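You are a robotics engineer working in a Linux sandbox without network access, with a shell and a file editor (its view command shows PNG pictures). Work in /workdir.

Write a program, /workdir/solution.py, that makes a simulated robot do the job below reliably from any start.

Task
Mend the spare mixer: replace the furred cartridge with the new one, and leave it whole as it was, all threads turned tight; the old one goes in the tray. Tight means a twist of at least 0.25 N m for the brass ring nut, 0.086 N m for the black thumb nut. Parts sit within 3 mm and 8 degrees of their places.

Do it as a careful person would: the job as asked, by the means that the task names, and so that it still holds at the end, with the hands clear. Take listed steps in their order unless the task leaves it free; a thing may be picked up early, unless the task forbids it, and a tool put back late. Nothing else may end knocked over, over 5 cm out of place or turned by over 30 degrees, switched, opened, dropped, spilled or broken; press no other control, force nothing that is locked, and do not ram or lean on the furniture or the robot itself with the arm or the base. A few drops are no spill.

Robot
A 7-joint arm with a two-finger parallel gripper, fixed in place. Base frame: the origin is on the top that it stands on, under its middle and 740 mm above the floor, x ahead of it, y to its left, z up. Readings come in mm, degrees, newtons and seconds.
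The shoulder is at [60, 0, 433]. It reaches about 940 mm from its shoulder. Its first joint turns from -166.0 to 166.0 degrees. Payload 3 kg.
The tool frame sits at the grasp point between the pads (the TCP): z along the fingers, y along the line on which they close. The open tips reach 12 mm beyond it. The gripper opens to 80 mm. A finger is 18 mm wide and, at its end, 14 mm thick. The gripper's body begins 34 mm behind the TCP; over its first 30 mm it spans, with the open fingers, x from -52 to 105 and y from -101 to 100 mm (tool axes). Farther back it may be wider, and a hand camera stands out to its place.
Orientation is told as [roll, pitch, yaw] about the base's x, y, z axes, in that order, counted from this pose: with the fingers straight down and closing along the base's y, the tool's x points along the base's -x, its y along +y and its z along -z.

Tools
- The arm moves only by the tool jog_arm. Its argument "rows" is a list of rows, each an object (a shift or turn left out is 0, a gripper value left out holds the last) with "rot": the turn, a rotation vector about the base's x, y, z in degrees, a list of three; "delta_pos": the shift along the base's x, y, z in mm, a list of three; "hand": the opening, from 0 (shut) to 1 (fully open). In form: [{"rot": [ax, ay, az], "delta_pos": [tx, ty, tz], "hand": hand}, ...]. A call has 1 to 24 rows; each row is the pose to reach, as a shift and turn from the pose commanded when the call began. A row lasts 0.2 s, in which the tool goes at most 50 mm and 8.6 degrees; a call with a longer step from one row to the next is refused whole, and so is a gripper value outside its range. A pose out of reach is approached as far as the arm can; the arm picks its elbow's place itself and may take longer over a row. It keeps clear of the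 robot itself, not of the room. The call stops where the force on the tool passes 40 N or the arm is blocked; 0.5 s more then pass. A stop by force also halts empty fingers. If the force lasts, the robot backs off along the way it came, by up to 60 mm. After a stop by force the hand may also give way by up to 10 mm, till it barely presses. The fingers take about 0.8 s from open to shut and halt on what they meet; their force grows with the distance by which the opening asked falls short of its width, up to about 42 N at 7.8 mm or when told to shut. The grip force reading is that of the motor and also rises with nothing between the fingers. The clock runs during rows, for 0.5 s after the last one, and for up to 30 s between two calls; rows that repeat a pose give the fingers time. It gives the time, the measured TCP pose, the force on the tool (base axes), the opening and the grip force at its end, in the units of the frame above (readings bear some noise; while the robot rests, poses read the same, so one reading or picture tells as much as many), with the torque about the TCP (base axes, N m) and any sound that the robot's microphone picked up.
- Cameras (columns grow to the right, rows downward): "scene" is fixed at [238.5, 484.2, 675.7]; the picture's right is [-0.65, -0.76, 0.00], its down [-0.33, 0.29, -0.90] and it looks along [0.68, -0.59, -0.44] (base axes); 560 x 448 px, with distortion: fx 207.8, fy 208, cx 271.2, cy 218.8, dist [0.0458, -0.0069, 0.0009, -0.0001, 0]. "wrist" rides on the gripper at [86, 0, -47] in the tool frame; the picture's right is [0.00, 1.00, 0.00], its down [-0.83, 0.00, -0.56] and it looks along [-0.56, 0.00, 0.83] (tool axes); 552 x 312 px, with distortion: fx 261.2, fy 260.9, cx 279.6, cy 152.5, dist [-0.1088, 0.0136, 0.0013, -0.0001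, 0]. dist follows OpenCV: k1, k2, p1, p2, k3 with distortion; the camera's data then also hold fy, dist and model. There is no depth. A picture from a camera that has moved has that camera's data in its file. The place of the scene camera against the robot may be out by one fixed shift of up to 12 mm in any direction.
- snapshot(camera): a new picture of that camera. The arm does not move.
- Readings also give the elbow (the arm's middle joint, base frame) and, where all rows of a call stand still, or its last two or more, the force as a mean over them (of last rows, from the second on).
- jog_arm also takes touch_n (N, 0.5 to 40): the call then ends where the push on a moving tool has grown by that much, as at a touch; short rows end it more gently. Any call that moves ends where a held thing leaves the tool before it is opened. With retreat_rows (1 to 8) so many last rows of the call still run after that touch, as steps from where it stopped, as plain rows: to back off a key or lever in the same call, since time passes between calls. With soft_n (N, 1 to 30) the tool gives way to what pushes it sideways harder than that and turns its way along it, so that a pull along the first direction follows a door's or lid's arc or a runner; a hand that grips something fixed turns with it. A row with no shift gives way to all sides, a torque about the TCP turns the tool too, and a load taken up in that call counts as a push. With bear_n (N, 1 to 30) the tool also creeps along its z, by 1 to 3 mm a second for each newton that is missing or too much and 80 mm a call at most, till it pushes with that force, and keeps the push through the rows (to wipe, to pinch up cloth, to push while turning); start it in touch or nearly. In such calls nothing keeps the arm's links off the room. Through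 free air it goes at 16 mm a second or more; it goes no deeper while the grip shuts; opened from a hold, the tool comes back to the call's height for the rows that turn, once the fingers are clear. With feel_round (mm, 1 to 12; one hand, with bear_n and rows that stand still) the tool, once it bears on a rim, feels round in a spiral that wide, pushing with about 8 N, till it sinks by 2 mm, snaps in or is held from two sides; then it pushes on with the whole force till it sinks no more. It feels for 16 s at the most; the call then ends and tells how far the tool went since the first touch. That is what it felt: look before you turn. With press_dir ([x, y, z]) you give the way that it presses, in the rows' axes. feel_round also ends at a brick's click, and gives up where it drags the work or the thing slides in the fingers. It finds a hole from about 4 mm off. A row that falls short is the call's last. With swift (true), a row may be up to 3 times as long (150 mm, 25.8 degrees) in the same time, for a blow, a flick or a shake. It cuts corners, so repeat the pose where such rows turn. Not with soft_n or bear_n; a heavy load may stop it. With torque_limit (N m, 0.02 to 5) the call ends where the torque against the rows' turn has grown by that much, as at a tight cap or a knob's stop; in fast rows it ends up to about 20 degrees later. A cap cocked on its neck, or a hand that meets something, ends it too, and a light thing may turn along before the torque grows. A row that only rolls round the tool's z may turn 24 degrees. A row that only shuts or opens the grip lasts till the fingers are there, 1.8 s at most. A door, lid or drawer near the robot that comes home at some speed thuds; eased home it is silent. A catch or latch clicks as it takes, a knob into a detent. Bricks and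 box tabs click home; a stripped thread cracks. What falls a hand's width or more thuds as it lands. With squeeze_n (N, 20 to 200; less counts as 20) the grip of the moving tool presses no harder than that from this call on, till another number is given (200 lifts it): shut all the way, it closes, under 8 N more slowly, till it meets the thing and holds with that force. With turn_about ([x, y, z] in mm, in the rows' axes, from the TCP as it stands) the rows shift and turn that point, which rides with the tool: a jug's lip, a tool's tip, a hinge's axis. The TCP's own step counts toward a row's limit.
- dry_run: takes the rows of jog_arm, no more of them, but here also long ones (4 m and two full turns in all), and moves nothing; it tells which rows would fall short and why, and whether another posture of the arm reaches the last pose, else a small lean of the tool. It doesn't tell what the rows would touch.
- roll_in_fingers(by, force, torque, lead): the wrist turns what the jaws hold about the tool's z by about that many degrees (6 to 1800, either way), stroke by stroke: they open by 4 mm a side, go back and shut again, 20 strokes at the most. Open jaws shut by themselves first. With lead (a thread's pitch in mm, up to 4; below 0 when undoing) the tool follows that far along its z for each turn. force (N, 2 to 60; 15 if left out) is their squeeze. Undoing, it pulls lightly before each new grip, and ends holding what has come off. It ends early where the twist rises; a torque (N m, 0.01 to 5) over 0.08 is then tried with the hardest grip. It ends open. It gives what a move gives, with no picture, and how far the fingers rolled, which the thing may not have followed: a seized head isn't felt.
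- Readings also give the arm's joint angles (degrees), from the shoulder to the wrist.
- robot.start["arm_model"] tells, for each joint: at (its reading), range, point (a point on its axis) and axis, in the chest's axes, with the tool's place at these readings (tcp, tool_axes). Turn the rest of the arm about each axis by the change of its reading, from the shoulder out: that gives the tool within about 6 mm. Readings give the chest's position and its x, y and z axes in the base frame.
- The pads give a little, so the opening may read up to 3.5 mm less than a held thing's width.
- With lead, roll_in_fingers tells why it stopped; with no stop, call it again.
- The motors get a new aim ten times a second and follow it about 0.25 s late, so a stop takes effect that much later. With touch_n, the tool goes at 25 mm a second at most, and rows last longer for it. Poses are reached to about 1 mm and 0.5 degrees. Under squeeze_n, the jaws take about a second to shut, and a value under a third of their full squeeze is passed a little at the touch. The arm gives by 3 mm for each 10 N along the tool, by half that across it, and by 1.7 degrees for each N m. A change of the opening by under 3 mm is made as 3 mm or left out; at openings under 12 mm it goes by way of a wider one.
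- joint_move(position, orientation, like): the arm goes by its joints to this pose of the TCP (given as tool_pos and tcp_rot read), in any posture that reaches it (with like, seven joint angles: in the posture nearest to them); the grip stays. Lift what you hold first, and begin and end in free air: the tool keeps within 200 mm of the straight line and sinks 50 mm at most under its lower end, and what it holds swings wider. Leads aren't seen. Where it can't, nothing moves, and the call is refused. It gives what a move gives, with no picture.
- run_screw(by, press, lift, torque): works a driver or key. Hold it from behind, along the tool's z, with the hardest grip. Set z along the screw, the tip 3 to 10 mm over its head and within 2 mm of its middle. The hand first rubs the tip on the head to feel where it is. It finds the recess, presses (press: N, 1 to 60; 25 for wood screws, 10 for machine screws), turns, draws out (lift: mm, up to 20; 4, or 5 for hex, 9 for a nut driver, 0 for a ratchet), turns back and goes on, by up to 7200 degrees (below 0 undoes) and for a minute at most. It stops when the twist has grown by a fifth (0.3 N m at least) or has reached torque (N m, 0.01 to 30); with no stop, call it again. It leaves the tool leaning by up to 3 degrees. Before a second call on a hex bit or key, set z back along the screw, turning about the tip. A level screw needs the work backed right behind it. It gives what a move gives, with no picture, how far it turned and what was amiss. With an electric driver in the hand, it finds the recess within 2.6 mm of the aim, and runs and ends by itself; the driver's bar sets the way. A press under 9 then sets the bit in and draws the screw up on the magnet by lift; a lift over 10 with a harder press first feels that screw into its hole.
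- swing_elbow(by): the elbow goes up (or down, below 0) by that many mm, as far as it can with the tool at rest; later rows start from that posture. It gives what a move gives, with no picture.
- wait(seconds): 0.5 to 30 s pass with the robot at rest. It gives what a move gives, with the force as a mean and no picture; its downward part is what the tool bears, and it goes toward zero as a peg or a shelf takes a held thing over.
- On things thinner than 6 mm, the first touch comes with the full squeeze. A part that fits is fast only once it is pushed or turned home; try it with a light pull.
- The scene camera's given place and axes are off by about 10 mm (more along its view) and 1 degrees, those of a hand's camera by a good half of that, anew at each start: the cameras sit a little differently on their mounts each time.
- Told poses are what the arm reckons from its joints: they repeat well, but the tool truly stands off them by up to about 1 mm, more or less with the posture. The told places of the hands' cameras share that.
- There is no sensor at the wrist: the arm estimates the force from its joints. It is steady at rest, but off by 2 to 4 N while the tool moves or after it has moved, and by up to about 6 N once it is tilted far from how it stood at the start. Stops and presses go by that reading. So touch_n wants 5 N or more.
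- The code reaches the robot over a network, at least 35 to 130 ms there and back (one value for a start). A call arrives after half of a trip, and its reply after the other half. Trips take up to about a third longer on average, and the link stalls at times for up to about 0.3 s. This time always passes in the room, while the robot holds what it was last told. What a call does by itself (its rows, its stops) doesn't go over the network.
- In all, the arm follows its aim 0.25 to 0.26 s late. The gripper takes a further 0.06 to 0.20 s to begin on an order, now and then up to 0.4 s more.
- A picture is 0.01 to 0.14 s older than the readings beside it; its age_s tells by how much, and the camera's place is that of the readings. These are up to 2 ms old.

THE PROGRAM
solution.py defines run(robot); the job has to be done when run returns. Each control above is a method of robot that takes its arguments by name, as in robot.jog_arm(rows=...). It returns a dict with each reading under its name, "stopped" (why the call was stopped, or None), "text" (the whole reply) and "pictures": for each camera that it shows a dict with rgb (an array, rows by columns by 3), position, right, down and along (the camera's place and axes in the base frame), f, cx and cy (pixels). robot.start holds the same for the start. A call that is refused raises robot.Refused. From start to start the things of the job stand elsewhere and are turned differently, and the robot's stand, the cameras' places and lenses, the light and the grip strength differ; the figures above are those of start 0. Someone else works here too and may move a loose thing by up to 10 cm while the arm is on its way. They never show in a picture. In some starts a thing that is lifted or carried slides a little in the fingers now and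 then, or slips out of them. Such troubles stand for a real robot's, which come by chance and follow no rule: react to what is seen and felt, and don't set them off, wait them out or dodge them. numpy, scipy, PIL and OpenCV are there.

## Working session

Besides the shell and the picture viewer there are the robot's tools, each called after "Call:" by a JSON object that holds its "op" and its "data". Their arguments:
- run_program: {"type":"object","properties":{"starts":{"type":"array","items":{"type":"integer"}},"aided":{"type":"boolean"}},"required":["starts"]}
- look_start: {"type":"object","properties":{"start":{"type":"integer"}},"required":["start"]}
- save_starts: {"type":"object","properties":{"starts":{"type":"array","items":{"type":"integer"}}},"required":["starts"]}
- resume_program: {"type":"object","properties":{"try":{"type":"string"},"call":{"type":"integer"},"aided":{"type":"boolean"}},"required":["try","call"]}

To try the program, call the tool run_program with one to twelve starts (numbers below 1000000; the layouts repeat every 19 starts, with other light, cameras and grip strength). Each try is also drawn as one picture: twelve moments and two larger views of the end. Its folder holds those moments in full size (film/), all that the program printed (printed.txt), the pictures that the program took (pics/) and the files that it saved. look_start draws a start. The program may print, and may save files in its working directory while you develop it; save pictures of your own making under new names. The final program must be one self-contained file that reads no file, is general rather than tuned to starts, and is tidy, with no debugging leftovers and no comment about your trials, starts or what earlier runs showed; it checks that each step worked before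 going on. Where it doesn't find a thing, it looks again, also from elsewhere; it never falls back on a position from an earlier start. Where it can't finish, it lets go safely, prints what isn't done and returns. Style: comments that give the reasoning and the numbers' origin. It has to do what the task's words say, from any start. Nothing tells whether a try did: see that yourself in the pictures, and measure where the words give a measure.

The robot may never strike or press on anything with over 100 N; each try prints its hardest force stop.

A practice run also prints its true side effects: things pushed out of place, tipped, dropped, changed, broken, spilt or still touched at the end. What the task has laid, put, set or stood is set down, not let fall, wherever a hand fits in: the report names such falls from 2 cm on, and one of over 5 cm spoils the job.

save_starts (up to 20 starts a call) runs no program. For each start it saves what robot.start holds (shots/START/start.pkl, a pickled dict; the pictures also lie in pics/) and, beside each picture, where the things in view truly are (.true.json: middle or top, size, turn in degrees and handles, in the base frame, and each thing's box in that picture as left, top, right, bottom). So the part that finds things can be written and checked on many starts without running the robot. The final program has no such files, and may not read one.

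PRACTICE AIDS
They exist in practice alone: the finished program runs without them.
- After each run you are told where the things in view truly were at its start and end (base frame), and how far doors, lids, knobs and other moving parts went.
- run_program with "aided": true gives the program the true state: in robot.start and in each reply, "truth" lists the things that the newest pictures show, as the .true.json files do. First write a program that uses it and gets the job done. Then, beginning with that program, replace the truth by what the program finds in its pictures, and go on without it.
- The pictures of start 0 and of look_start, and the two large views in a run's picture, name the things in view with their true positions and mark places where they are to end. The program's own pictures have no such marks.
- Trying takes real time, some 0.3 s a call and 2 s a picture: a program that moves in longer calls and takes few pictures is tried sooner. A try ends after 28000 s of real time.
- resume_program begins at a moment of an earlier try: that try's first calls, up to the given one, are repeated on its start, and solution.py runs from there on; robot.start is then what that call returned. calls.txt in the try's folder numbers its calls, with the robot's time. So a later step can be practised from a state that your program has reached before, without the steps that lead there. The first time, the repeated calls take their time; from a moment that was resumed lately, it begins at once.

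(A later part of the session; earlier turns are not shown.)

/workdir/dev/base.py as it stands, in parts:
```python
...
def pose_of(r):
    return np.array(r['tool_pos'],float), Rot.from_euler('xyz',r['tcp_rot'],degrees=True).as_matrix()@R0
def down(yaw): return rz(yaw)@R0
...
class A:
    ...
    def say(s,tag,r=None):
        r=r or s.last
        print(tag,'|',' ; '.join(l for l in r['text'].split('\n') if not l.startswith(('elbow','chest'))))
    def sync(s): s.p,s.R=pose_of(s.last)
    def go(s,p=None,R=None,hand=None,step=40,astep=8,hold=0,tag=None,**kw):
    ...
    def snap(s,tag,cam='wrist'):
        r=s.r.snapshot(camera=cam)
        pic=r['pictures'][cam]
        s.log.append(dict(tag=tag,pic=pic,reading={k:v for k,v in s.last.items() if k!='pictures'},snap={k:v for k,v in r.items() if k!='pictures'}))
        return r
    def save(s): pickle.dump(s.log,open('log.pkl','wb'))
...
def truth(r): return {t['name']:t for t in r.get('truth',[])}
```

View /workdir/v/a.png

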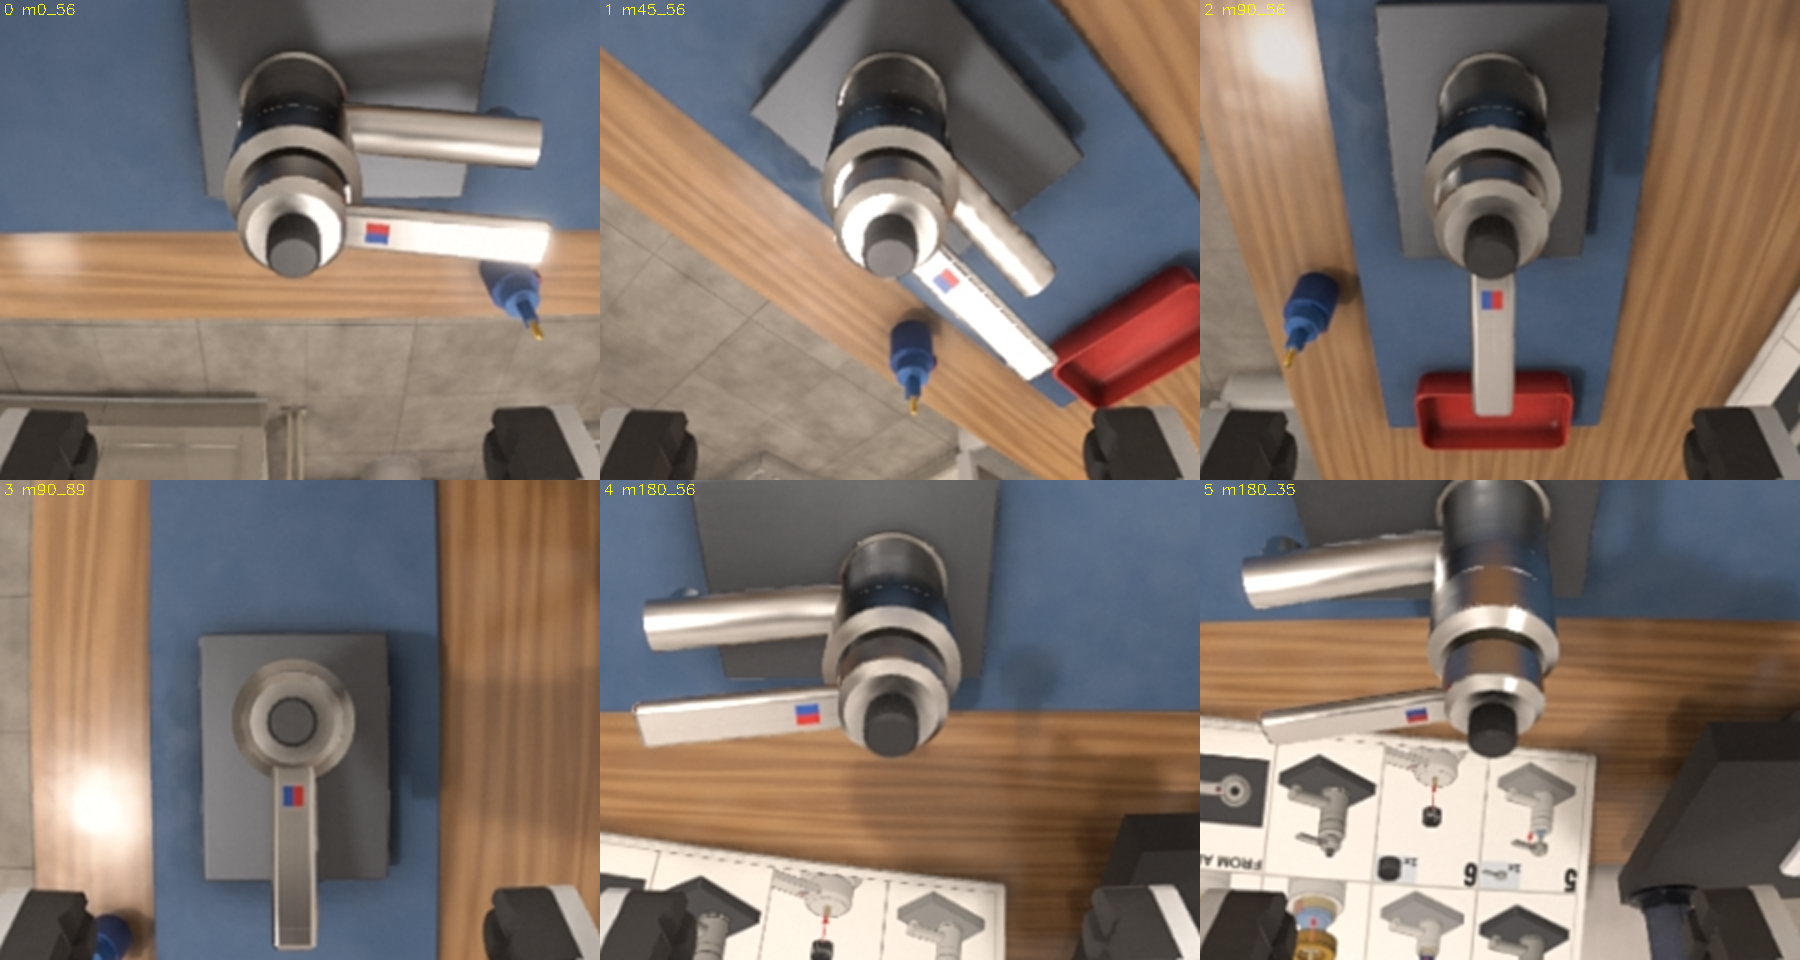

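View /workdir/v/b.png

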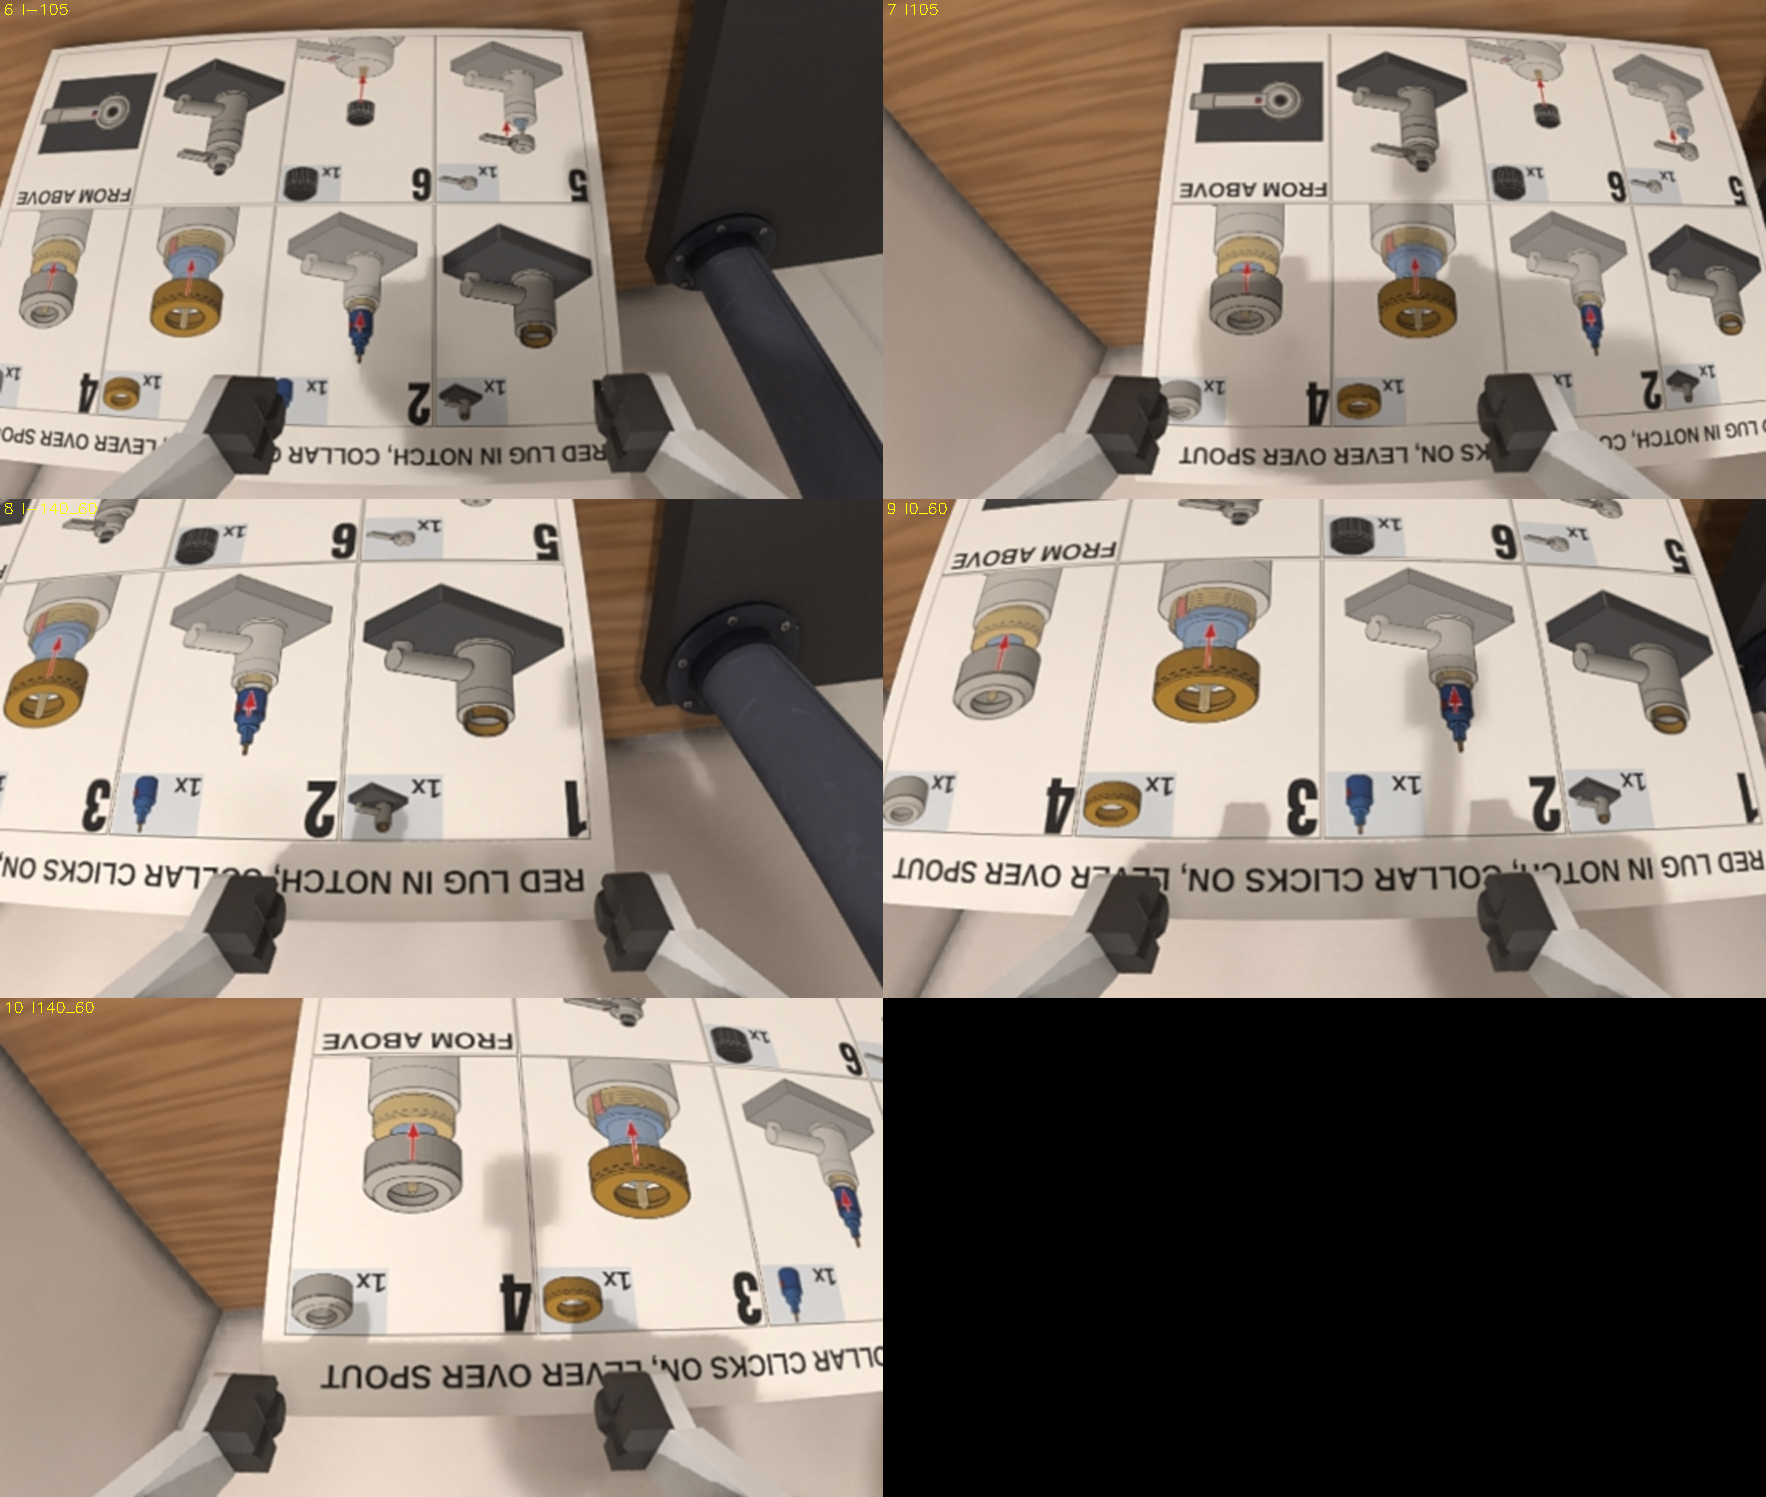

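View /workdir/v/c.png

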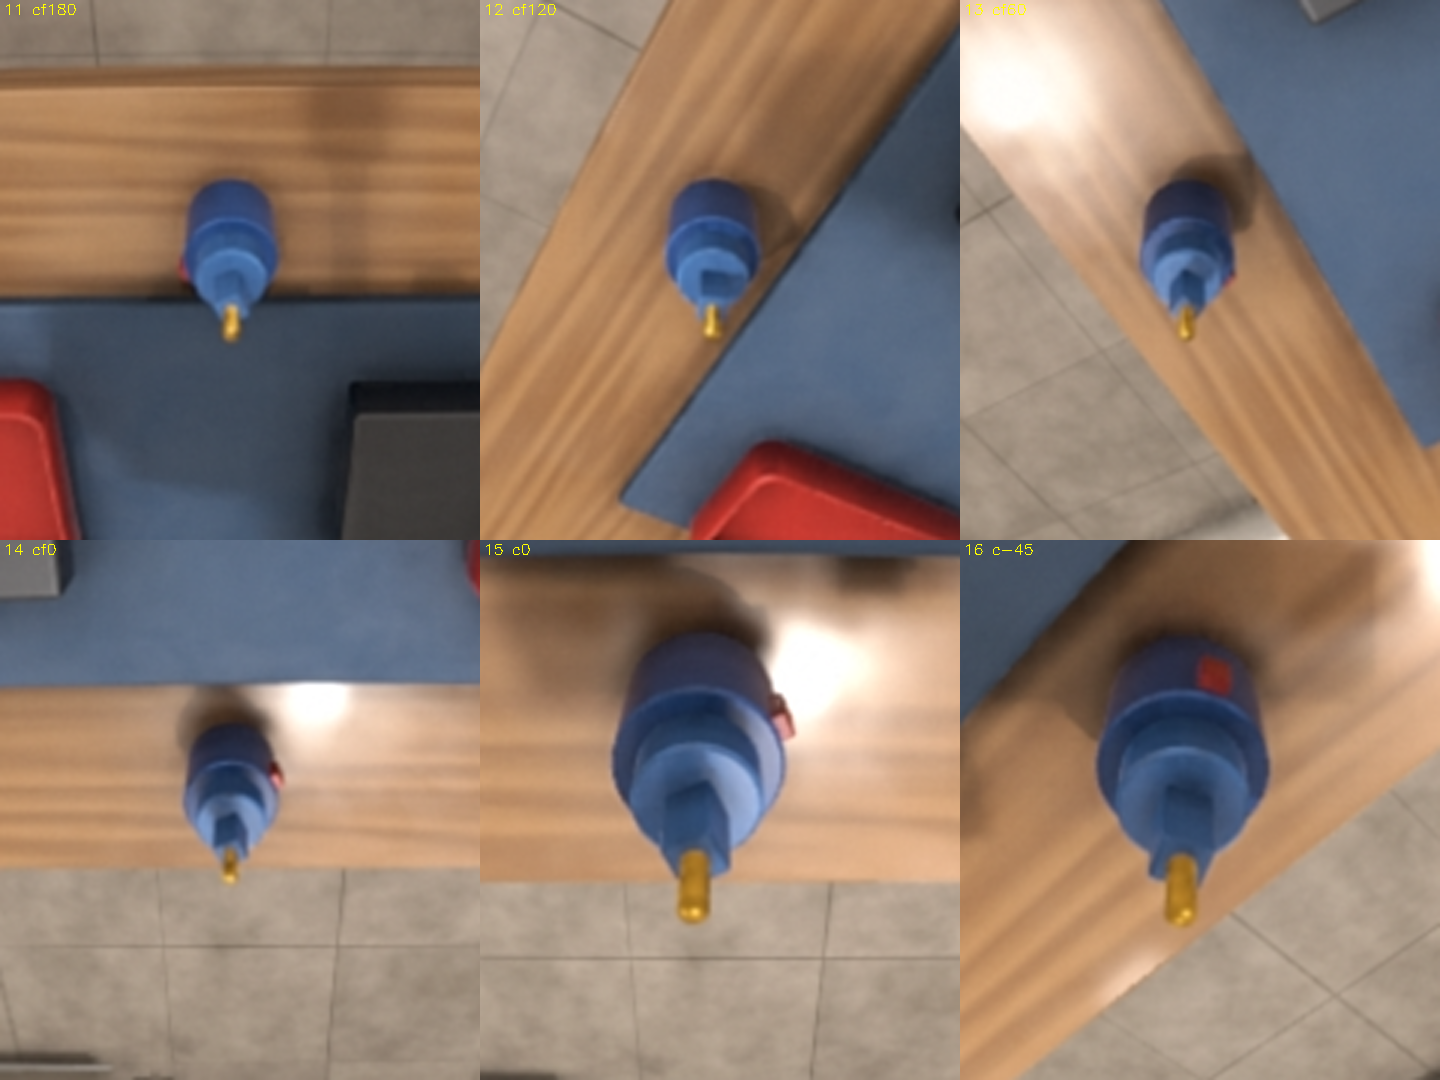

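```bash
cd /workdir && python3 - <<'E'
s=open('dev/base.py').read()
s=s.replace("""        print(tag,'|',' ; '.join(l for l in r['text'].split('\\n') if not l.startswith(('elbow','chest'))))""",
"""        ex=[l for l in r['text'].split('\\n') if not l.startswith(('elbow','chest','joint','time_s','tool_pos','tcp_rot','contact_force','ft_torque','opening','grip_force'))]
        print(tag,'|t',r.get('time_s'),'p',r.get('tool_pos'),'r',r.get('tcp_rot'),'F',r.get('contact_force'),'T',r.get('ft_torque'),'o',r.get('opening'),'g',r.get('grip_force'),*ex)""")
s+='''
def tell(r,*names):
    for n,t in truth(r).items():
        if any(k in n for k in names): print('      T',n,t.get('centre'),t.get('size'),'yaw',t.get('yaw'),'tilt',t.get('tilt'),t.get('foot_top_z'))
'''
open('dev/base.py','w').write(s)
E
cat > dev/e2.py <<'E'
def run(robot):
    a=A(robot)
    try:
        M=np.array([290,370,0.]); Z=np.array([0,0,1.])
        a.go(M+Z*230,down(90),hand=34)
        a.go(M+Z*181,hold=2,tag='at')
        for i in range(3):
            e=M+Z*181-pose_of(a.last)[0]; a.go(a.p+e,hold=2,tag='corr')
        a.snap('nutopen')
        a.go(hand=0,squeeze_n=20,hold=3,tag='grip')
        tell(a.snap('nutgrip'),'nut','mixer')
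        a.go(hand=30,hold=3,tag='open')
        for d in (1,2,-1):
            a.go(M+Z*181+[d,0,0],hold=2,tag='off')
            a.go(hand=0,squeeze_n=20,hold=3,tag='grip')
            a.go(hand=30,hold=3,tag='open')
        a.go(M+Z*181,hold=2,tag='off')
        for i in range(8):
            a.last=robot.roll_in_fingers(by=-360,force=20,lead=-1); a.say('roll'); a.sync()
            tell(a.snap('roll'),'nut','mixer')
            if a.last['opening']<20: break
        a.go(a.p+Z*30,step=10,tag='lift')
        tell(a.snap('lift'),'nut','cart')
    finally:
        a.save()
E
cat dev/base.py dev/e2.py > solution.py
```

```text
(no output)
```

Call:
{"op": "run_program", "data": {"starts": [3], "aided": true}}

```text
start 3: the program ran to its end; ended at 143 s after 29 calls; force stops 0; side effects: mixer knob is still touched; picture: runs/003_start3/film.png
truly, at the start (base frame, mm): new cartridge middle [426.0, 528.0, 40.0], turned 115.0 degrees; chrome tap lever middle [290.0, 403.0, 161.0], turned 90.0 degrees; chrome collar middle [290.0, 370.0, 127.0], turned 90.0 degrees; black thumb nut middle [290.0, 370.0, 174.0], turned 90.0 degrees; tray top [290.0, 645.0, 14.0], turned 90.0 degrees; spare mixer middle [290.0, 401.0, 67.0], turned 90.0 degrees; tap parts board middle [290.0, 400.0, 5.0], turned 90.0 degrees; tap leaflet middle [-61.0, 491.0, 133.0], turned 80.0 degrees; tray middle [290.0, 645.0, 24.0], turned 90.0 degrees
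truly, at the end (base frame, mm): new cartridge middle [426.0, 528.0, 40.0], turned 115.0 degrees; chrome tap lever middle [290.0, 404.0, 160.0], turned 90.0 degrees; chrome collar middle [290.0, 370.0, 127.0], turned 90.0 degrees; black thumb nut middle [290.0, 370.0, 212.0], turned -79.0 degrees; furred cartridge middle [290.0, 371.0, 135.0], turned 90.0 degrees; tray top [290.0, 645.0, 14.0], turned 90.0 degrees; spare mixer middle [290.0, 401.0, 67.0], turned 90.0 degrees; tap parts board middle [290.0, 400.0, 5.0], turned 90.0 degrees; tray middle [290.0, 645.0, 24.0], turned 90.0 degrees; tap leaflet middle [-61.0, 491.0, 133.0], turned 80.0 degrees
 0.2, 90.0] F [1.7, -0.5, 0.6] T [0.3, 0.14, -0.13] o 29.7 g 0.0 mean force: [1.63, -0.57, 0.63]
grip cmd [289. 370. 181.] |t 25.2 p [290.1, 370.2, 180.4] r [0.1, 0.1, 89.9] F [5.1, 1.6, 0.6] T [0.07, 0.15, -0.04] o 16.7 g 18.5 mean force: [4.12, 0.92, 0.65]
open cmd [289. 370. 181.] |t 26.7 p [289.2, 370.0, 180.5] r [0.1, 0.1, 89.9] F [1.4, 0.7, -0.8] T [0.04, 0.1, -0.08] o 29.7 g 0.1 mean force: [2.18, 0.86, -0.6]
off cmd [290. 370. 181.] |t 27.9 p [290.2, 370.2, 180.5] r [0.1, 0.1, 89.9] F [1.8, 1.0, -0.7] T [0.02, 0.23, -0.06] o 29.7 g 0.0 mean force: [1.74, 0.93, -0.65]
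roll |t 59.7 p [290.4, 369.8, 181.2] r [0.0, 0.1, -90.7] F [1.1, -1.1, -0.4] T [0.29, 0.11, 0.03] o 27.0 g 0.1 mean force: [1.11, -1.18, -0.41] fingers rolled: -360.0 strokes: 4
      T black thumb nut [290.0, 370.0, 175.0] [18.0, 18.0, 14.0] yaw 80.0 tilt 0 [168.0, 182.0]
      T spare mixer [290.0, 401.0, 67.0] [173.0, 120.0, 115.0] yaw 90.0 tilt 0 [10.0, 125.0]
roll |t 92.1 p [290.4, 370.3, 181.6] r [0.1, 0.2, -90.7] F [0.3, -0.5, -1.5] T [0.31, 0.17, -0.13] o 28.1 g 0.1 mean force: [0.33, -0.52, -1.48] fingers rolled: -360.0 strokes: 3
      T black thumb nut [290.0, 370.0, 175.0] [18.0, 18.0, 14.0] yaw 80.0 tilt 0 [168.0, 182.0]
      T spare mixer [290.0, 401.0, 67.0] [173.0, 120.0, 115.0] yaw 90.0 tilt 0 [10.0, 125.0]
roll |t 124.4 p [290.3, 370.1, 181.7] r [0.3, 0.2, -90.6] F [0.5, -0.7, -0.4] T [0.31, 0.14, 0.04] o 28.1 g 0.1 mean force: [0.52, -0.77, -0.42] fingers rolled: -360.0 strokes: 3
      T black thumb nut [290.0, 370.0, 176.0] [18.0, 18.0, 14.0] yaw 81.0 tilt 0 [169.0, 183.0]
      T spare mixer [290.0, 401.0, 67.0] [173.0, 120.0, 115.0] yaw 90.0 tilt 0 [10.0, 125.0]
roll |t 141.8 p [290.3, 369.4, 186.7] r [0.3, 0.1, -70.7] F [1.9, -1.6, -1.8] T [0.33, 0.15, -0.23] o 17.3 g 18.2 fingers rolled: -200.0 strokes: 2 stopped: it has come off its thread and is still held
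      T black thumb nut [290.0, 370.0, 182.0] [18.0, 18.0, 14.0] yaw -79.0 tilt 1 [174.0, 189.0]
      T spare mixer [290.0, 401.0, 67.0] [173.0, 120.0, 115.0] yaw 90.0 tilt 0 [10.0, 125.0]
lift cmd [290.3 369.4 216.7] |t 143.0 p [290.0, 369.4, 217.0] r [0.2, 0.1, -70.7] F [-0.4, 0.1, -0.8] T [0.17, -0.02, -0.14] o 17.3 g 18.7
      T new cartridge [426.0, 528.0, 40.0] [38.0, 35.0, 80.0] yaw 115.0 tilt 0 [0.0, 80.0]
      T black thumb nut [290.0, 370.0, 212.0] [18.0, 18.0, 14.0] yaw -79.0 tilt 1 [205.0, 219.0]
      T furred cartridge [290.0, 371.0, 135.0] [38.0, 35.0, 80.0] yaw 90.0 tilt 0 [95.0, 175.0]
```

```bash
cd /workdir; head -c 4200 $(ls -d runs/* | tail -1)/printed.txt
```

```text
at cmd [290. 370. 181.] |t 4.3 p [289.9, 369.8, 181.0] r [0.1, 0.1, 90.1] F [1.3, 0.2, 0.3] T [0.11, 0.14, -0.04] o 34.3 g 0.0 mean force: [1.61, 0.09, 0.22]
corr cmd [290.1 370.2 181. ] |t 5.5 p [289.9, 369.7, 180.9] r [0.1, 0.1, 90.1] F [1.4, 0.3, 0.3] T [0.09, 0.13, -0.03] o 34.3 g 0.1 mean force: [1.34, 0.25, 0.35]
corr cmd [290.2 370.5 181.1] |t 6.6 p [289.8, 370.9, 180.7] r [0.1, 0.1, 90.1] F [1.1, -0.1, 0.2] T [0.26, 0.2, -0.08] o 34.3 g 0.1 mean force: [1.11, -0.09, 0.2]
corr cmd [290.4 369.6 181.4] |t 7.8 p [290.0, 369.7, 180.8] r [0.1, 0.1, 90.1] F [0.7, -1.1, 0.1] T [0.34, 0.13, -0.18] o 34.3 g 0.0 mean force: [0.62, -1.15, 0.09]
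grip cmd [290.4 369.6 181.4] |t 10.3 p [290.3, 369.8, 180.9] r [0.1, 0.1, 90.1] F [0.9, -0.7, 1.1] T [0.41, 0.21, -0.2] o 16.7 g 17.6 mean force: [0.81, -0.92, 0.86]
      T black thumb nut [290.0, 370.0, 174.0] [18.0, 18.0, 14.0] yaw 90.0 tilt 0 [167.0, 181.0]
      T spare mixer [290.0, 401.0, 67.0] [173.0, 120.0, 115.0] yaw 90.0 tilt 0 [10.0, 125.0]
open cmd [290.4 369.6 181.4] |t 11.9 p [290.3, 369.8, 180.9] r [0.1, 0.1, 90.1] F [1.1, -0.6, 1.0] T [0.4, 0.17, -0.17] o 29.7 g 0.1 mean force: [1.03, -0.58, 1.0]
off cmd [291. 370. 181.] |t 13.1 p [291.2, 370.0, 181.1] r [0.1, 0.1, 90.1] F [0.8, -0.7, 1.9] T [0.1, -0.08, -0.14] o 29.7 g 0.1 mean force: [0.84, -0.67, 1.95]
grip cmd [291. 370. 181.] |t 15.1 p [290.2, 369.9, 181.0] r [0.2, 0.2, 90.2] F [-1.8, -0.5, 2.9] T [0.01, 0.08, 0.06] o 16.7 g 16.9 mean force: [-1.12, -0.51, 2.56]
open cmd [291. 370. 181.] |t 16.6 p [291.3, 370.2, 180.9] r [0.2, 0.2, 89.7] F [0.8, -1.6, 0.7] T [0.27, 0.26, -0.13] o 29.7 g 0.1 mean force: [0.39, -1.46, 1.1]
off cmd [292. 370. 181.] |t 17.8 p [292.3, 370.5, 180.8] r [0.2, 0.2, 89.7] F [1.5, -1.7, 0.3] T [0.37, 0.16, -0.04] o 29.7 g 0.2 mean force: [1.52, -1.67, 0.42]
grip cmd [292. 370. 181.] |t 19.9 p [290.4, 370.5, 180.7] r [0.3, 0.3, 90.0] F [-4.9, -0.2, 1.2] T [0.29, 0.2, -0.21] o 16.7 g 16.6 mean force: [-3.17, -0.58, 0.97]
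open cmd [292. 370. 181.] |t 21.9 p [290.3, 370.5, 180.7] r [0.2, 0.2, 90.0] F [1.8, -1.6, 0.4] T [0.3, 0.2, -0.17] o 29.7 g 0.1 mean force: [1.72, -1.55, 0.45]
off cmd [289. 370. 181.] |t 23.0 p [289.3, 370.3, 180.5] r [0.2, 0.2, 90.0] F [1.7, -0.5, 0.6] T [0.3, 0.14, -0.13] o 29.7 g 0.0 mean force: [1.63, -0.57, 0.63]
grip cmd [289. 370. 181.] |t 25.2 p [290.1, 370.2, 180.4] r [0.1, 0.1, 89.9] F [5.1, 1.6, 0.6] T [0.07, 0.15, -0.04] o 16.7 g 18.5 mean force: [4.12, 0.92, 0.65]
open cmd [289. 370. 181.] |t 26.7 p [289.2, 370.0, 180.5] r [0.1, 0.1, 89.9] F [1.4, 0.7, -0.8] T [0.04, 0.1, -0.08] o 29.7 g 0.1 mean force: [2.18, 0.86, -0.6]
off cmd [290. 370. 181.] |t 27.9 p [290.2, 370.2, 180.5] r [0.1, 0.1, 89.9] F [1.8, 1.0, -0.7] T [0.02, 0.23, -0.06] o 29.7 g 0.0 mean force: [1.74, 0.93, -0.65]
roll |t 59.7 p [290.4, 369.8, 181.2] r [0.0, 0.1, -90.7] F [1.1, -1.1, -0.4] T [0.29, 0.11, 0.03] o 27.0 g 0.1 mean force: [1.11, -1.18, -0.41] fingers rolled: -360.0 strokes: 4
      T black thumb nut [290.0, 370.0, 175.0] [18.0, 18.0, 14.0] yaw 80.0 tilt 0 [168.0, 182.0]
      T spare mixer [290.0, 401.0, 67.0] [173.0, 120.0, 115.0] yaw 90.0 tilt 0 [10.0, 125.0]
roll |t 92.1 p [290.4, 370.3, 181.6] r [0.1, 0.2, -90.7] F [0.3, -0.5, -1.5] T [0.31, 0.17, -0.13] o 28.1 g 0.1 mean force: [0.33, -0.52, -1.48] fingers rolled: -360.0 strokes: 3
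      T black thumb nut [290.0, 370.0, 175.0] [18.0, 18.0, 14.0] yaw 80.0 tilt 0 [168.0, 182.0]
      T spare mixer [290.0, 401.0, 67.0] [173.0, 120.0, 115.0] yaw 90.0 tilt 0 [10.0, 125.0]
roll |t 124.4 p [290.3, 370.1, 181.7] r [0.3, 0.2, -90.6] F [0.5, -0.7, -0.4] T [0.31, 0.14, 0.04] o 28.1 g 0.1 mean force: [0.52, -0.77, -0.42] fingers rolled: -360.0 strokes: 3
      T black thumb nut [290.0, 370.0, 176.0] [18.0, 18.0, 14.0] yaw 81.0 tilt 0 [169.0, 183.0]
      T spare mixer [290.0, 401.0, 67.0] [173.0, 120.0, 115.0] yaw 90.0 tilt 0 [10.0, 125.0]
roll |t 141.8 p [290.3, 369.4, 186.7] r [0.3, 0.1, -70.7] F [1.9, -1.6, -1.8] T [0.33, 0.15, -0.23] o 17.3 g 18.2 fingers rolled: -200.0 strokes: 2 stopped: it has come off its thread and is still held
      T black thumb nut [290.0, 370.0, 182.0] [18.0, 18.0, 14.0] yaw -79.0 tilt 1 [174.0, 189.0]
      T
```

```bash
cd /workdir && cat > dev/e3.py <<'E'
def run(robot):
    a=A(robot)
    try:
        M=np.array([290.2,370,0.]); Z=np.array([0,0,1.])
        a.go(M+Z*230,down(90))
        a.snap('nut held')
        N=np.array([365,225,0.])
        a.go(N+Z*230); a.go(N+Z*40); a.snap('nut low')
        a.go(N+Z*18,step=1.5,touch_n=5,tag='set nut'); a.snap('nut set')
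        a.go(hand=40,hold=2,tag='open')
        a.go(N+Z*70); tell(a.snap('nut parked'),'nut')
        a.go(N+Z*230); a.go(M+Z*230,hand=60); a.go(M+Z*200); tell(a.snap('lever'),'lever','furred')
        a.go(M+Z*160,hold=1,tag='at lever'); a.snap('lever open')
        a.go(hand=0,squeeze_n=25,hold=3,tag='grip lever'); tell(a.snap('lever grip'),'lever')
        for dz in (2,4,8,14,40):
            a.go(M+Z*(160+dz),step=2 if dz<20 else 8,hold=2,tag='lift')
        tell(a.snap('lever up'),'lever','furred')
        a.go(M+Z*240)
        Lv=np.array([150,400,0.])
        a.go(Lv+Z*240); a.go(Lv+Z*30)
        a.go(Lv+Z*8,step=1.5,touch_n=5,tag='set lever'); tell(a.snap('lever set'),'lever')
        a.go(hand=60,hold=3,tag='open')
        a.go(Lv+Z*70); tell(a.snap('lever parked'),'lever')
        a.go(Lv+Z*230); a.go(M+Z*230,hand=75); a.go(M+Z*195); tell(a.snap('collar'),'collar','furred','ring')
        a.go(M+Z*145,step=5,touch_n=6,tag='at collar')
        a.go(M+Z*135,step=1,touch_n=5,tag='at collar'); a.snap('collar open')
        a.go(M+Z*(max(a.p[2]+2,137)),hold=2,tag='at collar')
        a.go(hand=0,squeeze_n=40,hold=3,tag='grip collar'); tell(a.snap('collar grip'),'collar')
        z=a.p[2]
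        for dz in (2,4,6,8,14,60):
            a.go(M+Z*(z+dz),step=1 if dz<20 else 8,hold=2,tag='lift')
        tell(a.snap('collar up'),'collar','furred','ring','mixer')
    finally:
        a.save()
E
cat dev/base.py dev/e3.py > solution.py
```

```text
(no output)
```

Call:
{"op": "resume_program", "data": {"try": "003_start3", "call": 29, "aided": true}}

```text
start 3: the program ran to its end; ended at 198 s after 49 calls; force stops 1, the hardest at 116 N; side effects: mixer knob on the floor; picture: runs/004_start3/film.png
truly, at the start (base frame, mm): new cartridge middle [426.0, 528.0, 40.0], turned 115.0 degrees; chrome tap lever middle [290.0, 403.0, 161.0], turned 90.0 degrees; chrome collar middle [290.0, 370.0, 127.0], turned 90.0 degrees; black thumb nut middle [290.0, 370.0, 174.0], turned 90.0 degrees; tray top [290.0, 645.0, 14.0], turned 90.0 degrees; spare mixer middle [290.0, 401.0, 67.0], turned 90.0 degrees; tap parts board middle [290.0, 400.0, 5.0], turned 90.0 degrees; tap leaflet middle [-61.0, 491.0, 133.0], turned 80.0 degrees; tray middle [290.0, 645.0, 24.0], turned 90.0 degrees
truly, at the end (base frame, mm): new cartridge middle [426.0, 528.0, 40.0], turned 115.0 degrees; chrome tap lever middle [290.0, 404.0, 160.0], turned 90.0 degrees; chrome collar middle [290.0, 370.0, 127.0], turned 90.0 degrees; furred cartridge middle [290.0, 371.0, 135.0], turned 90.0 degrees; tray top [290.0, 645.0, 14.0], turned 90.0 degrees; spare mixer middle [290.0, 401.0, 67.0], turned 90.0 degrees; tap parts board middle [290.0, 400.0, 5.0], turned 90.0 degrees; tray middle [290.0, 645.0, 24.0], turned 90.0 degrees; tap leaflet middle [-61.0, 491.0, 133.0], turned 80.0 degrees
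furred cartridge [290.0, 371.0, 135.0] [38.0, 35.0, 80.0] yaw 90.0 tilt 0 [95.0, 175.0]
at collar cmd [290.2 370.  145. ] |t 182.7 p [225.6, 500.8, 245.9] r [0.4, -0.2, -42.9] F [0.1, -0.9, -0.4] T [0.3, 0.04, 0.13] o 75.1 g 0.0 stops so far: 1, the hardest at 116 N
at collar cmd [290.2 370.  135. ] |t 185.3 p [225.9, 501.2, 236.1] r [0.5, -0.2, -42.9] F [0.7, -2.0, 1.5] T [0.27, 0.12, -0.09] o 75.1 g 0.0 stops so far: 1, the hardest at 116 N
at collar cmd [290.2 370.  137. ] |t 186.5 p [225.8, 501.0, 237.6] r [0.5, -0.2, -42.9] F [0.6, -2.2, 1.4] T [0.37, 0.15, 0.0] o 75.1 g 0.1 mean force: [0.77, -2.27, 1.36] stops so far: 1, the hardest at 116 N
grip collar cmd [290.2 370.  137. ] |t 188.5 p [225.8, 501.0, 237.5] r [0.5, -0.2, -42.9] F [0.7, -2.3, 1.4] T [0.38, 0.17, 0.01] o 0.0 g 29.3 mean force: [0.7, -2.21, 1.39] stops so far: 1, the hardest at 116 N
      T chrome collar [290.0, 370.0, 127.0] [53.0, 53.0, 28.0] yaw 90.0 tilt 0 [113.0, 142.0]
lift cmd [290.2 370.  139. ] |t 189.9 p [225.8, 501.0, 240.0] r [0.5, -0.2, -42.9] F [0.4, -2.6, -0.1] T [0.5, 0.03, -0.13] o 0.0 g 29.7 mean force: [0.3, -2.64, -0.05] stops so far: 1, the hardest at 116 N
lift cmd [290.2 370.  141. ] |t 191.2 p [225.6, 501.1, 241.3] r [0.5, -0.2, -42.9] F [0.4, -3.5, 0.0] T [0.56, -0.01, -0.15] o 0.0 g 29.4 mean force: [0.38, -3.49, -0.07] stops so far: 1, the hardest at 116 N
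lift cmd [290.2 370.  143. ] |t 192.6 p [225.5, 501.3, 243.3] r [0.5, -0.2, -42.9] F [0.5, -2.1, -0.1] T [0.26, 0.01, -0.11] o 0.0 g 29.4 mean force: [0.46, -2.13, -0.06] stops so far: 1, the hardest at 116 N
lift cmd [290.2 370.  145. ] |t 194.0 p [225.5, 501.1, 245.2] r [0.5, -0.2, -42.9] F [-0.1, -1.0, -0.6] T [0.12, 0.04, -0.14] o 0.0 g 29.7 mean force: [-0.07, -1.06, -0.54] stops so far: 1, the hardest at 116 N
lift cmd [290.2 370.  151. ] |t 196.1 p [225.3, 501.3, 251.3] r [0.5, -0.2, -42.9] F [1.2, -1.0, -0.2] T [0.25, 0.34, -0.24] o 0.0 g 29.2 mean force: [1.21, -1.01, -0.24] stops so far: 1, the hardest at 116 N
lift cmd [290.2 370.  197. ] |t 198.2 p [225.4, 501.1, 297.6] r [0.5, -0.2, -42.9] F [1.0, -0.5, -0.5] T [0.16, 0.13, -0.09] o 0.0 g 29.8 mean force: [0.96, -0.64, -0.32] stops so far: 1, the hardest at 116 N
      T chrome collar [290.0, 370.0, 127.0] [53.0, 53.0, 28.0] yaw 90.0 tilt 0 [113.0, 142.0]
      T furred cartridge [290.0, 371.0, 135.0] [38.0, 35.0, 80.0] yaw 90.0 tilt 0 [95.0, 175.0]
      T spare mixer [290.0, 401.0, 67.0] [173.0, 120.0, 115.0] yaw 90.0 tilt 0 [10.0, 125.0]
```

```bash
cd /workdir; R=$(ls -d runs/* | tail -1); head -c -2000 $R/printed.txt | sed 's/mean force.*\]//'; tail -3 runs/003_start3/calls.txt;  tail -1 $R/calls.txt
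```

```text
None cmd [365. 225.  40.] |t 146.9 p [293.6, 367.5, 179.2] r [0.1, -0.4, -42.5] F [0.1, -1.1, 4.7] T [0.19, 0.07, -0.05] o 17.6 g 19.9 stops so far: 1, the hardest at 116 N stopped in row 3: the force on the tool passed its limit at 116 N (the readings are from after the stop); the commanded pose is now the measured one
set nut cmd [365. 225.  18.] |t 148.1 p [293.7, 366.8, 179.3] r [0.1, -0.4, -42.5] F [-0.1, -0.5, 2.4] T [0.37, 0.08, 0.0] o 17.6 g 20.4 stops so far: 1, the hardest at 116 N stopped in row 3: the force on the tool changed by as much as was asked; the commanded pose now lies on the row's line, as far along as the tool got
open cmd [293.7 366.8 179.3] |t 149.5 p [293.8, 366.8, 179.3] r [0.1, -0.4, -42.5] F [0.3, -0.5, 1.6] T [0.36, 0.09, 0.03] o 39.7 g 0.0  heard: thud stops so far: 1, the hardest at 116 N
      T black thumb nut [504.0, -350.0, -713.0] [18.0, 18.0, 14.0] yaw -38.0 tilt 69 [-726.0, -700.0]
      T chrome tap lever [290.0, 404.0, 160.0] [107.0, 40.0, 30.0] yaw 90.0 tilt 3 [142.0, 178.0]
      T furred cartridge [290.0, 371.0, 135.0] [38.0, 35.0, 80.0] yaw 90.0 tilt 0 [95.0, 175.0]
at lever cmd [290.2 370.  160. ] |t 155.6 p [225.6, 500.8, 260.6] r [0.4, -0.3, -42.9] F [0.2, -1.2, 0.3] T [0.26, 0.11, 0.08] o 59.7 g 0.0 stops so far: 1, the hardest at 116 N
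grip lever cmd [290.2 370.  160. ] |t 159.0 p [225.7, 500.8, 260.5] r [0.4, -0.3, -42.9] F [0.2, -1.2, 0.2] T [0.25, 0.09, 0.06] o 0.8 g 0.1  stops so far: 1, the hardest at 116 N
      T chrome tap lever [290.0, 404.0, 160.0] [107.0, 40.0, 30.0] yaw 90.0 tilt 3 [142.0, 178.0]
lift cmd [290.2 370.  162. ] |t 160.2 p [225.8, 501.2, 262.3] r [0.4, -0.3, -42.9] F [-0.5, -2.6, -0.1] T [0.49, -0.04, -0.17] o 0.8 g 0.1  stops so far: 1, the hardest at 116 N
lift cmd [290.2 370.  164. ] |t 161.4 p [226.0, 501.0, 264.6] r [0.4, -0.3, -42.9] F [0.1, -2.0, 0.4] T [0.31, 0.05, -0.23] o 0.8 g 0.0  stops so far: 1, the hardest at 116 N
lift cmd [290.2 370.  168. ] |t 162.8 p [225.7, 500.9, 268.2] r [0.4, -0.3, -42.9] F [0.6, -0.9, 0.9] T [0.2, 0.09, -0.32] o 0.8 g 0.1  stops so far: 1, the hardest at 116 N
lift cmd [290.2 370.  174. ] |t 164.3 p [225.5, 500.9, 274.8] r [0.4, -0.3, -42.9] F [0.2, -0.8, -0.9] T [0.22, -0.04, -0.28] o 0.8 g 0.1  stops so far: 1, the hardest at 116 N
lift cmd [290.2 370.  200. ] |t 166.1 p [225.5, 500.8, 300.9] r [0.4, -0.2, -42.9] F [-0.4, 0.3, 0.1] T [0.09, -0.05, -0.24] o 0.8 g 0.0  stops so far: 1, the hardest at 116 N
      T chrome tap lever [290.0, 404.0, 160.0] [107.0, 40.0, 30.0] yaw 90.0 tilt 3 [142.0, 178.0]
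      T furred cartridge [290.0, 371.0, 135.0] [38.0, 35.0, 80.0] yaw 90.0 tilt 0 [95.0, 175.0]
set lever cmd [150. 400.   8.] |t 173.5 p [85.8, 531.3, 109.4] r [0.5, -0.3, -42.9] F [0.1, -0.9, -0.2] T [0.19, -0.18, -0.18] o 0.8 g 0.1 stops so far: 1, the hardest at 116 N
      T chrome tap lever [290.0, 404.0, 160.0] [107.0, 40.0, 30.0] yaw 90.0 tilt 3 [142.0, 178.0]
open cmd [150. 400.   8.] |t 175.5 p [85.6, 531.5, 108.5] r [0.5, -0.3, -42.9] F [-0.1, -1.6, -0.3] T [0.28, 0.03, -0.1] o 60.2 g 0.0  stops so far: 1, the hardest at 116 N
      T chrome tap lever [290.0, 404.0, 160.0] [107.0, 40.0, 30.0] yaw 90.0 tilt 3 [142.0, 178.0]
      T chrome collar [290.0, 370.0, 127.0] [53.0, 53.0, 28.0] yaw 90.0 tilt 0 [113.0, 142.0]
      T furred cartridge [290.0, 371.0, 135.0] [38.0, 35.0, 80.0] yaw 90.0 tilt 0 [95.0, 175.0]
at collar cmd [290.2 370.  145. ] |t 182.7 p [225.6, 500.8, 245.9] r [0.4, -0.2, -42.9] F [0.1, -0.9, -0.4] T [0.3, 0.04, 0.13] o 75.1 g 0.0 stops so far: 1, the hardest at 116 N
at collar cmd [290.2 370.  135. ] |t 185.3 p [225.9, 501.2, 236.1] r [0.5, -0.2, -42.9] F [0.7, -2.0, 1.5] T [0.27, 0.12, -0.09] o 75.1 g 0.0 stops so far: 1, the hardest at 116 N
at collar cmd [290.2 370.  137. ] |t 186.5 p [225.8, 27 141.9 s snapshot
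28 143.0 s jog_arm
29 143.1 s snapshot
78 198.3 s snapshot
```

```bash
cd /workdir && R=runs/004_start3; sed -n 28,46p $R/calls.txt; python3 - <<'E'
import pickle
L=pickle.load(open('/workdir/runs/004_start3/log.pkl','rb'))
for l in L[:1]+L[3:5]: print(l['tag'],l['reading']['stopped'],l['reading']['text'].replace('\n',' ; '))
E
```

```text
28 143.0 s jog_arm
29 143.1 s snapshot
30 145.1 s jog_arm
31 145.1 s snapshot
32 145.8 s jog_arm
33 146.9 s jog_arm
34 146.9 s snapshot
35 148.1 s jog_arm
36 148.1 s snapshot
37 149.5 s jog_arm
38 150.2 s jog_arm
39 150.3 s snapshot
40 152.3 s jog_arm
41 153.9 s jog_arm
42 154.6 s jog_arm
43 154.7 s snapshot
44 155.6 s jog_arm
45 155.7 s snapshot
46 159.0 s jog_arm
nut held None time_s: 145.1 ; tool_pos: [290.9, 369.0, 220.1] ; tcp_rot: [0.3, 0.0, -42.0] ; contact_force: [1.0, -0.8, -0.1] ; ft_torque: [0.22, 0.16, -0.11] ; opening: 17.3 ; grip_force: 18.5 ; joint angles: [-33.2, 91.0, 89.3, 142.7, -91.5, 90.3, -208.6] ; elbow: [369.1, -104.1, 425.9] ; out of reach, approached as far as the arm can: row 5 (row 5: joint 7 at its end (1 is at the shoulder); short by 1.0 mm and 10.0 degrees) ; joints allow a turn about the tool's z of: [320.0, 0.0] ; chest position: [0.1, -0.1, 433.0] ; chest axes: [[1.0, 0.0, 0.0], [0.0, 1.0, 0.0], [0.0, 0.0, 1.0]]
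nut parked None time_s: 150.2 ; tool_pos: [301.0, 356.7, 172.8] ; tcp_rot: [0.6, -0.2, -42.5] ; contact_force: [0.2, 4.1, 3.9] ; ft_torque: [0.12, -0.03, -0.13] ; opening: 40.0 ; grip_force: 1.2 ; joint angles: [-33.5, 78.6, 79.9, 142.8, -91.7, 74.7, -208.9] ; elbow: [365.1, -105.0, 481.1] ; out of reach, approached as far as the arm can: row 1 (row 1: joint 7 at its end (1 is at the shoulder); short by 23.0 mm and 0.0 degrees) ; joints allow a turn about the tool's z of: [320.0, 0.0] ; chest position: [0.1, -0.1, 433.0] ; chest axes: [[1.0, 0.0, 0.0], [0.0, 1.0, 0.0], [0.0, 0.0, 1.0]] ; heard: thud ; stops so far: 1, the hardest at 116 N
lever None time_s: 154.6 ; tool_pos: [225.8, 501.4, 300.1] ; tcp_rot: [0.4, -0.3, -42.9] ; contact_force: [0.3, -1.9, 0.9] ; ft_torque: [0.36, -0.1, 0.0] ; opening: 59.7 ; grip_force: 0.2 ; joint angles: [-6.4, 80.4, 96.1, 124.3, -79.2, 89.7, -198.7] ; elbow: [377.0, 46.9, 494.2] ; joints allow a turn about the tool's z of: [350.0, -10.0] ; chest position: [0.1, -0.1, 433.0] ; chest axes: [[1.0, 0.0, 0.0], [0.0, 1.0, 0.0], [0.0, 0.0, 1.0]] ; stops so far: 1, the hardest at 116 N
```

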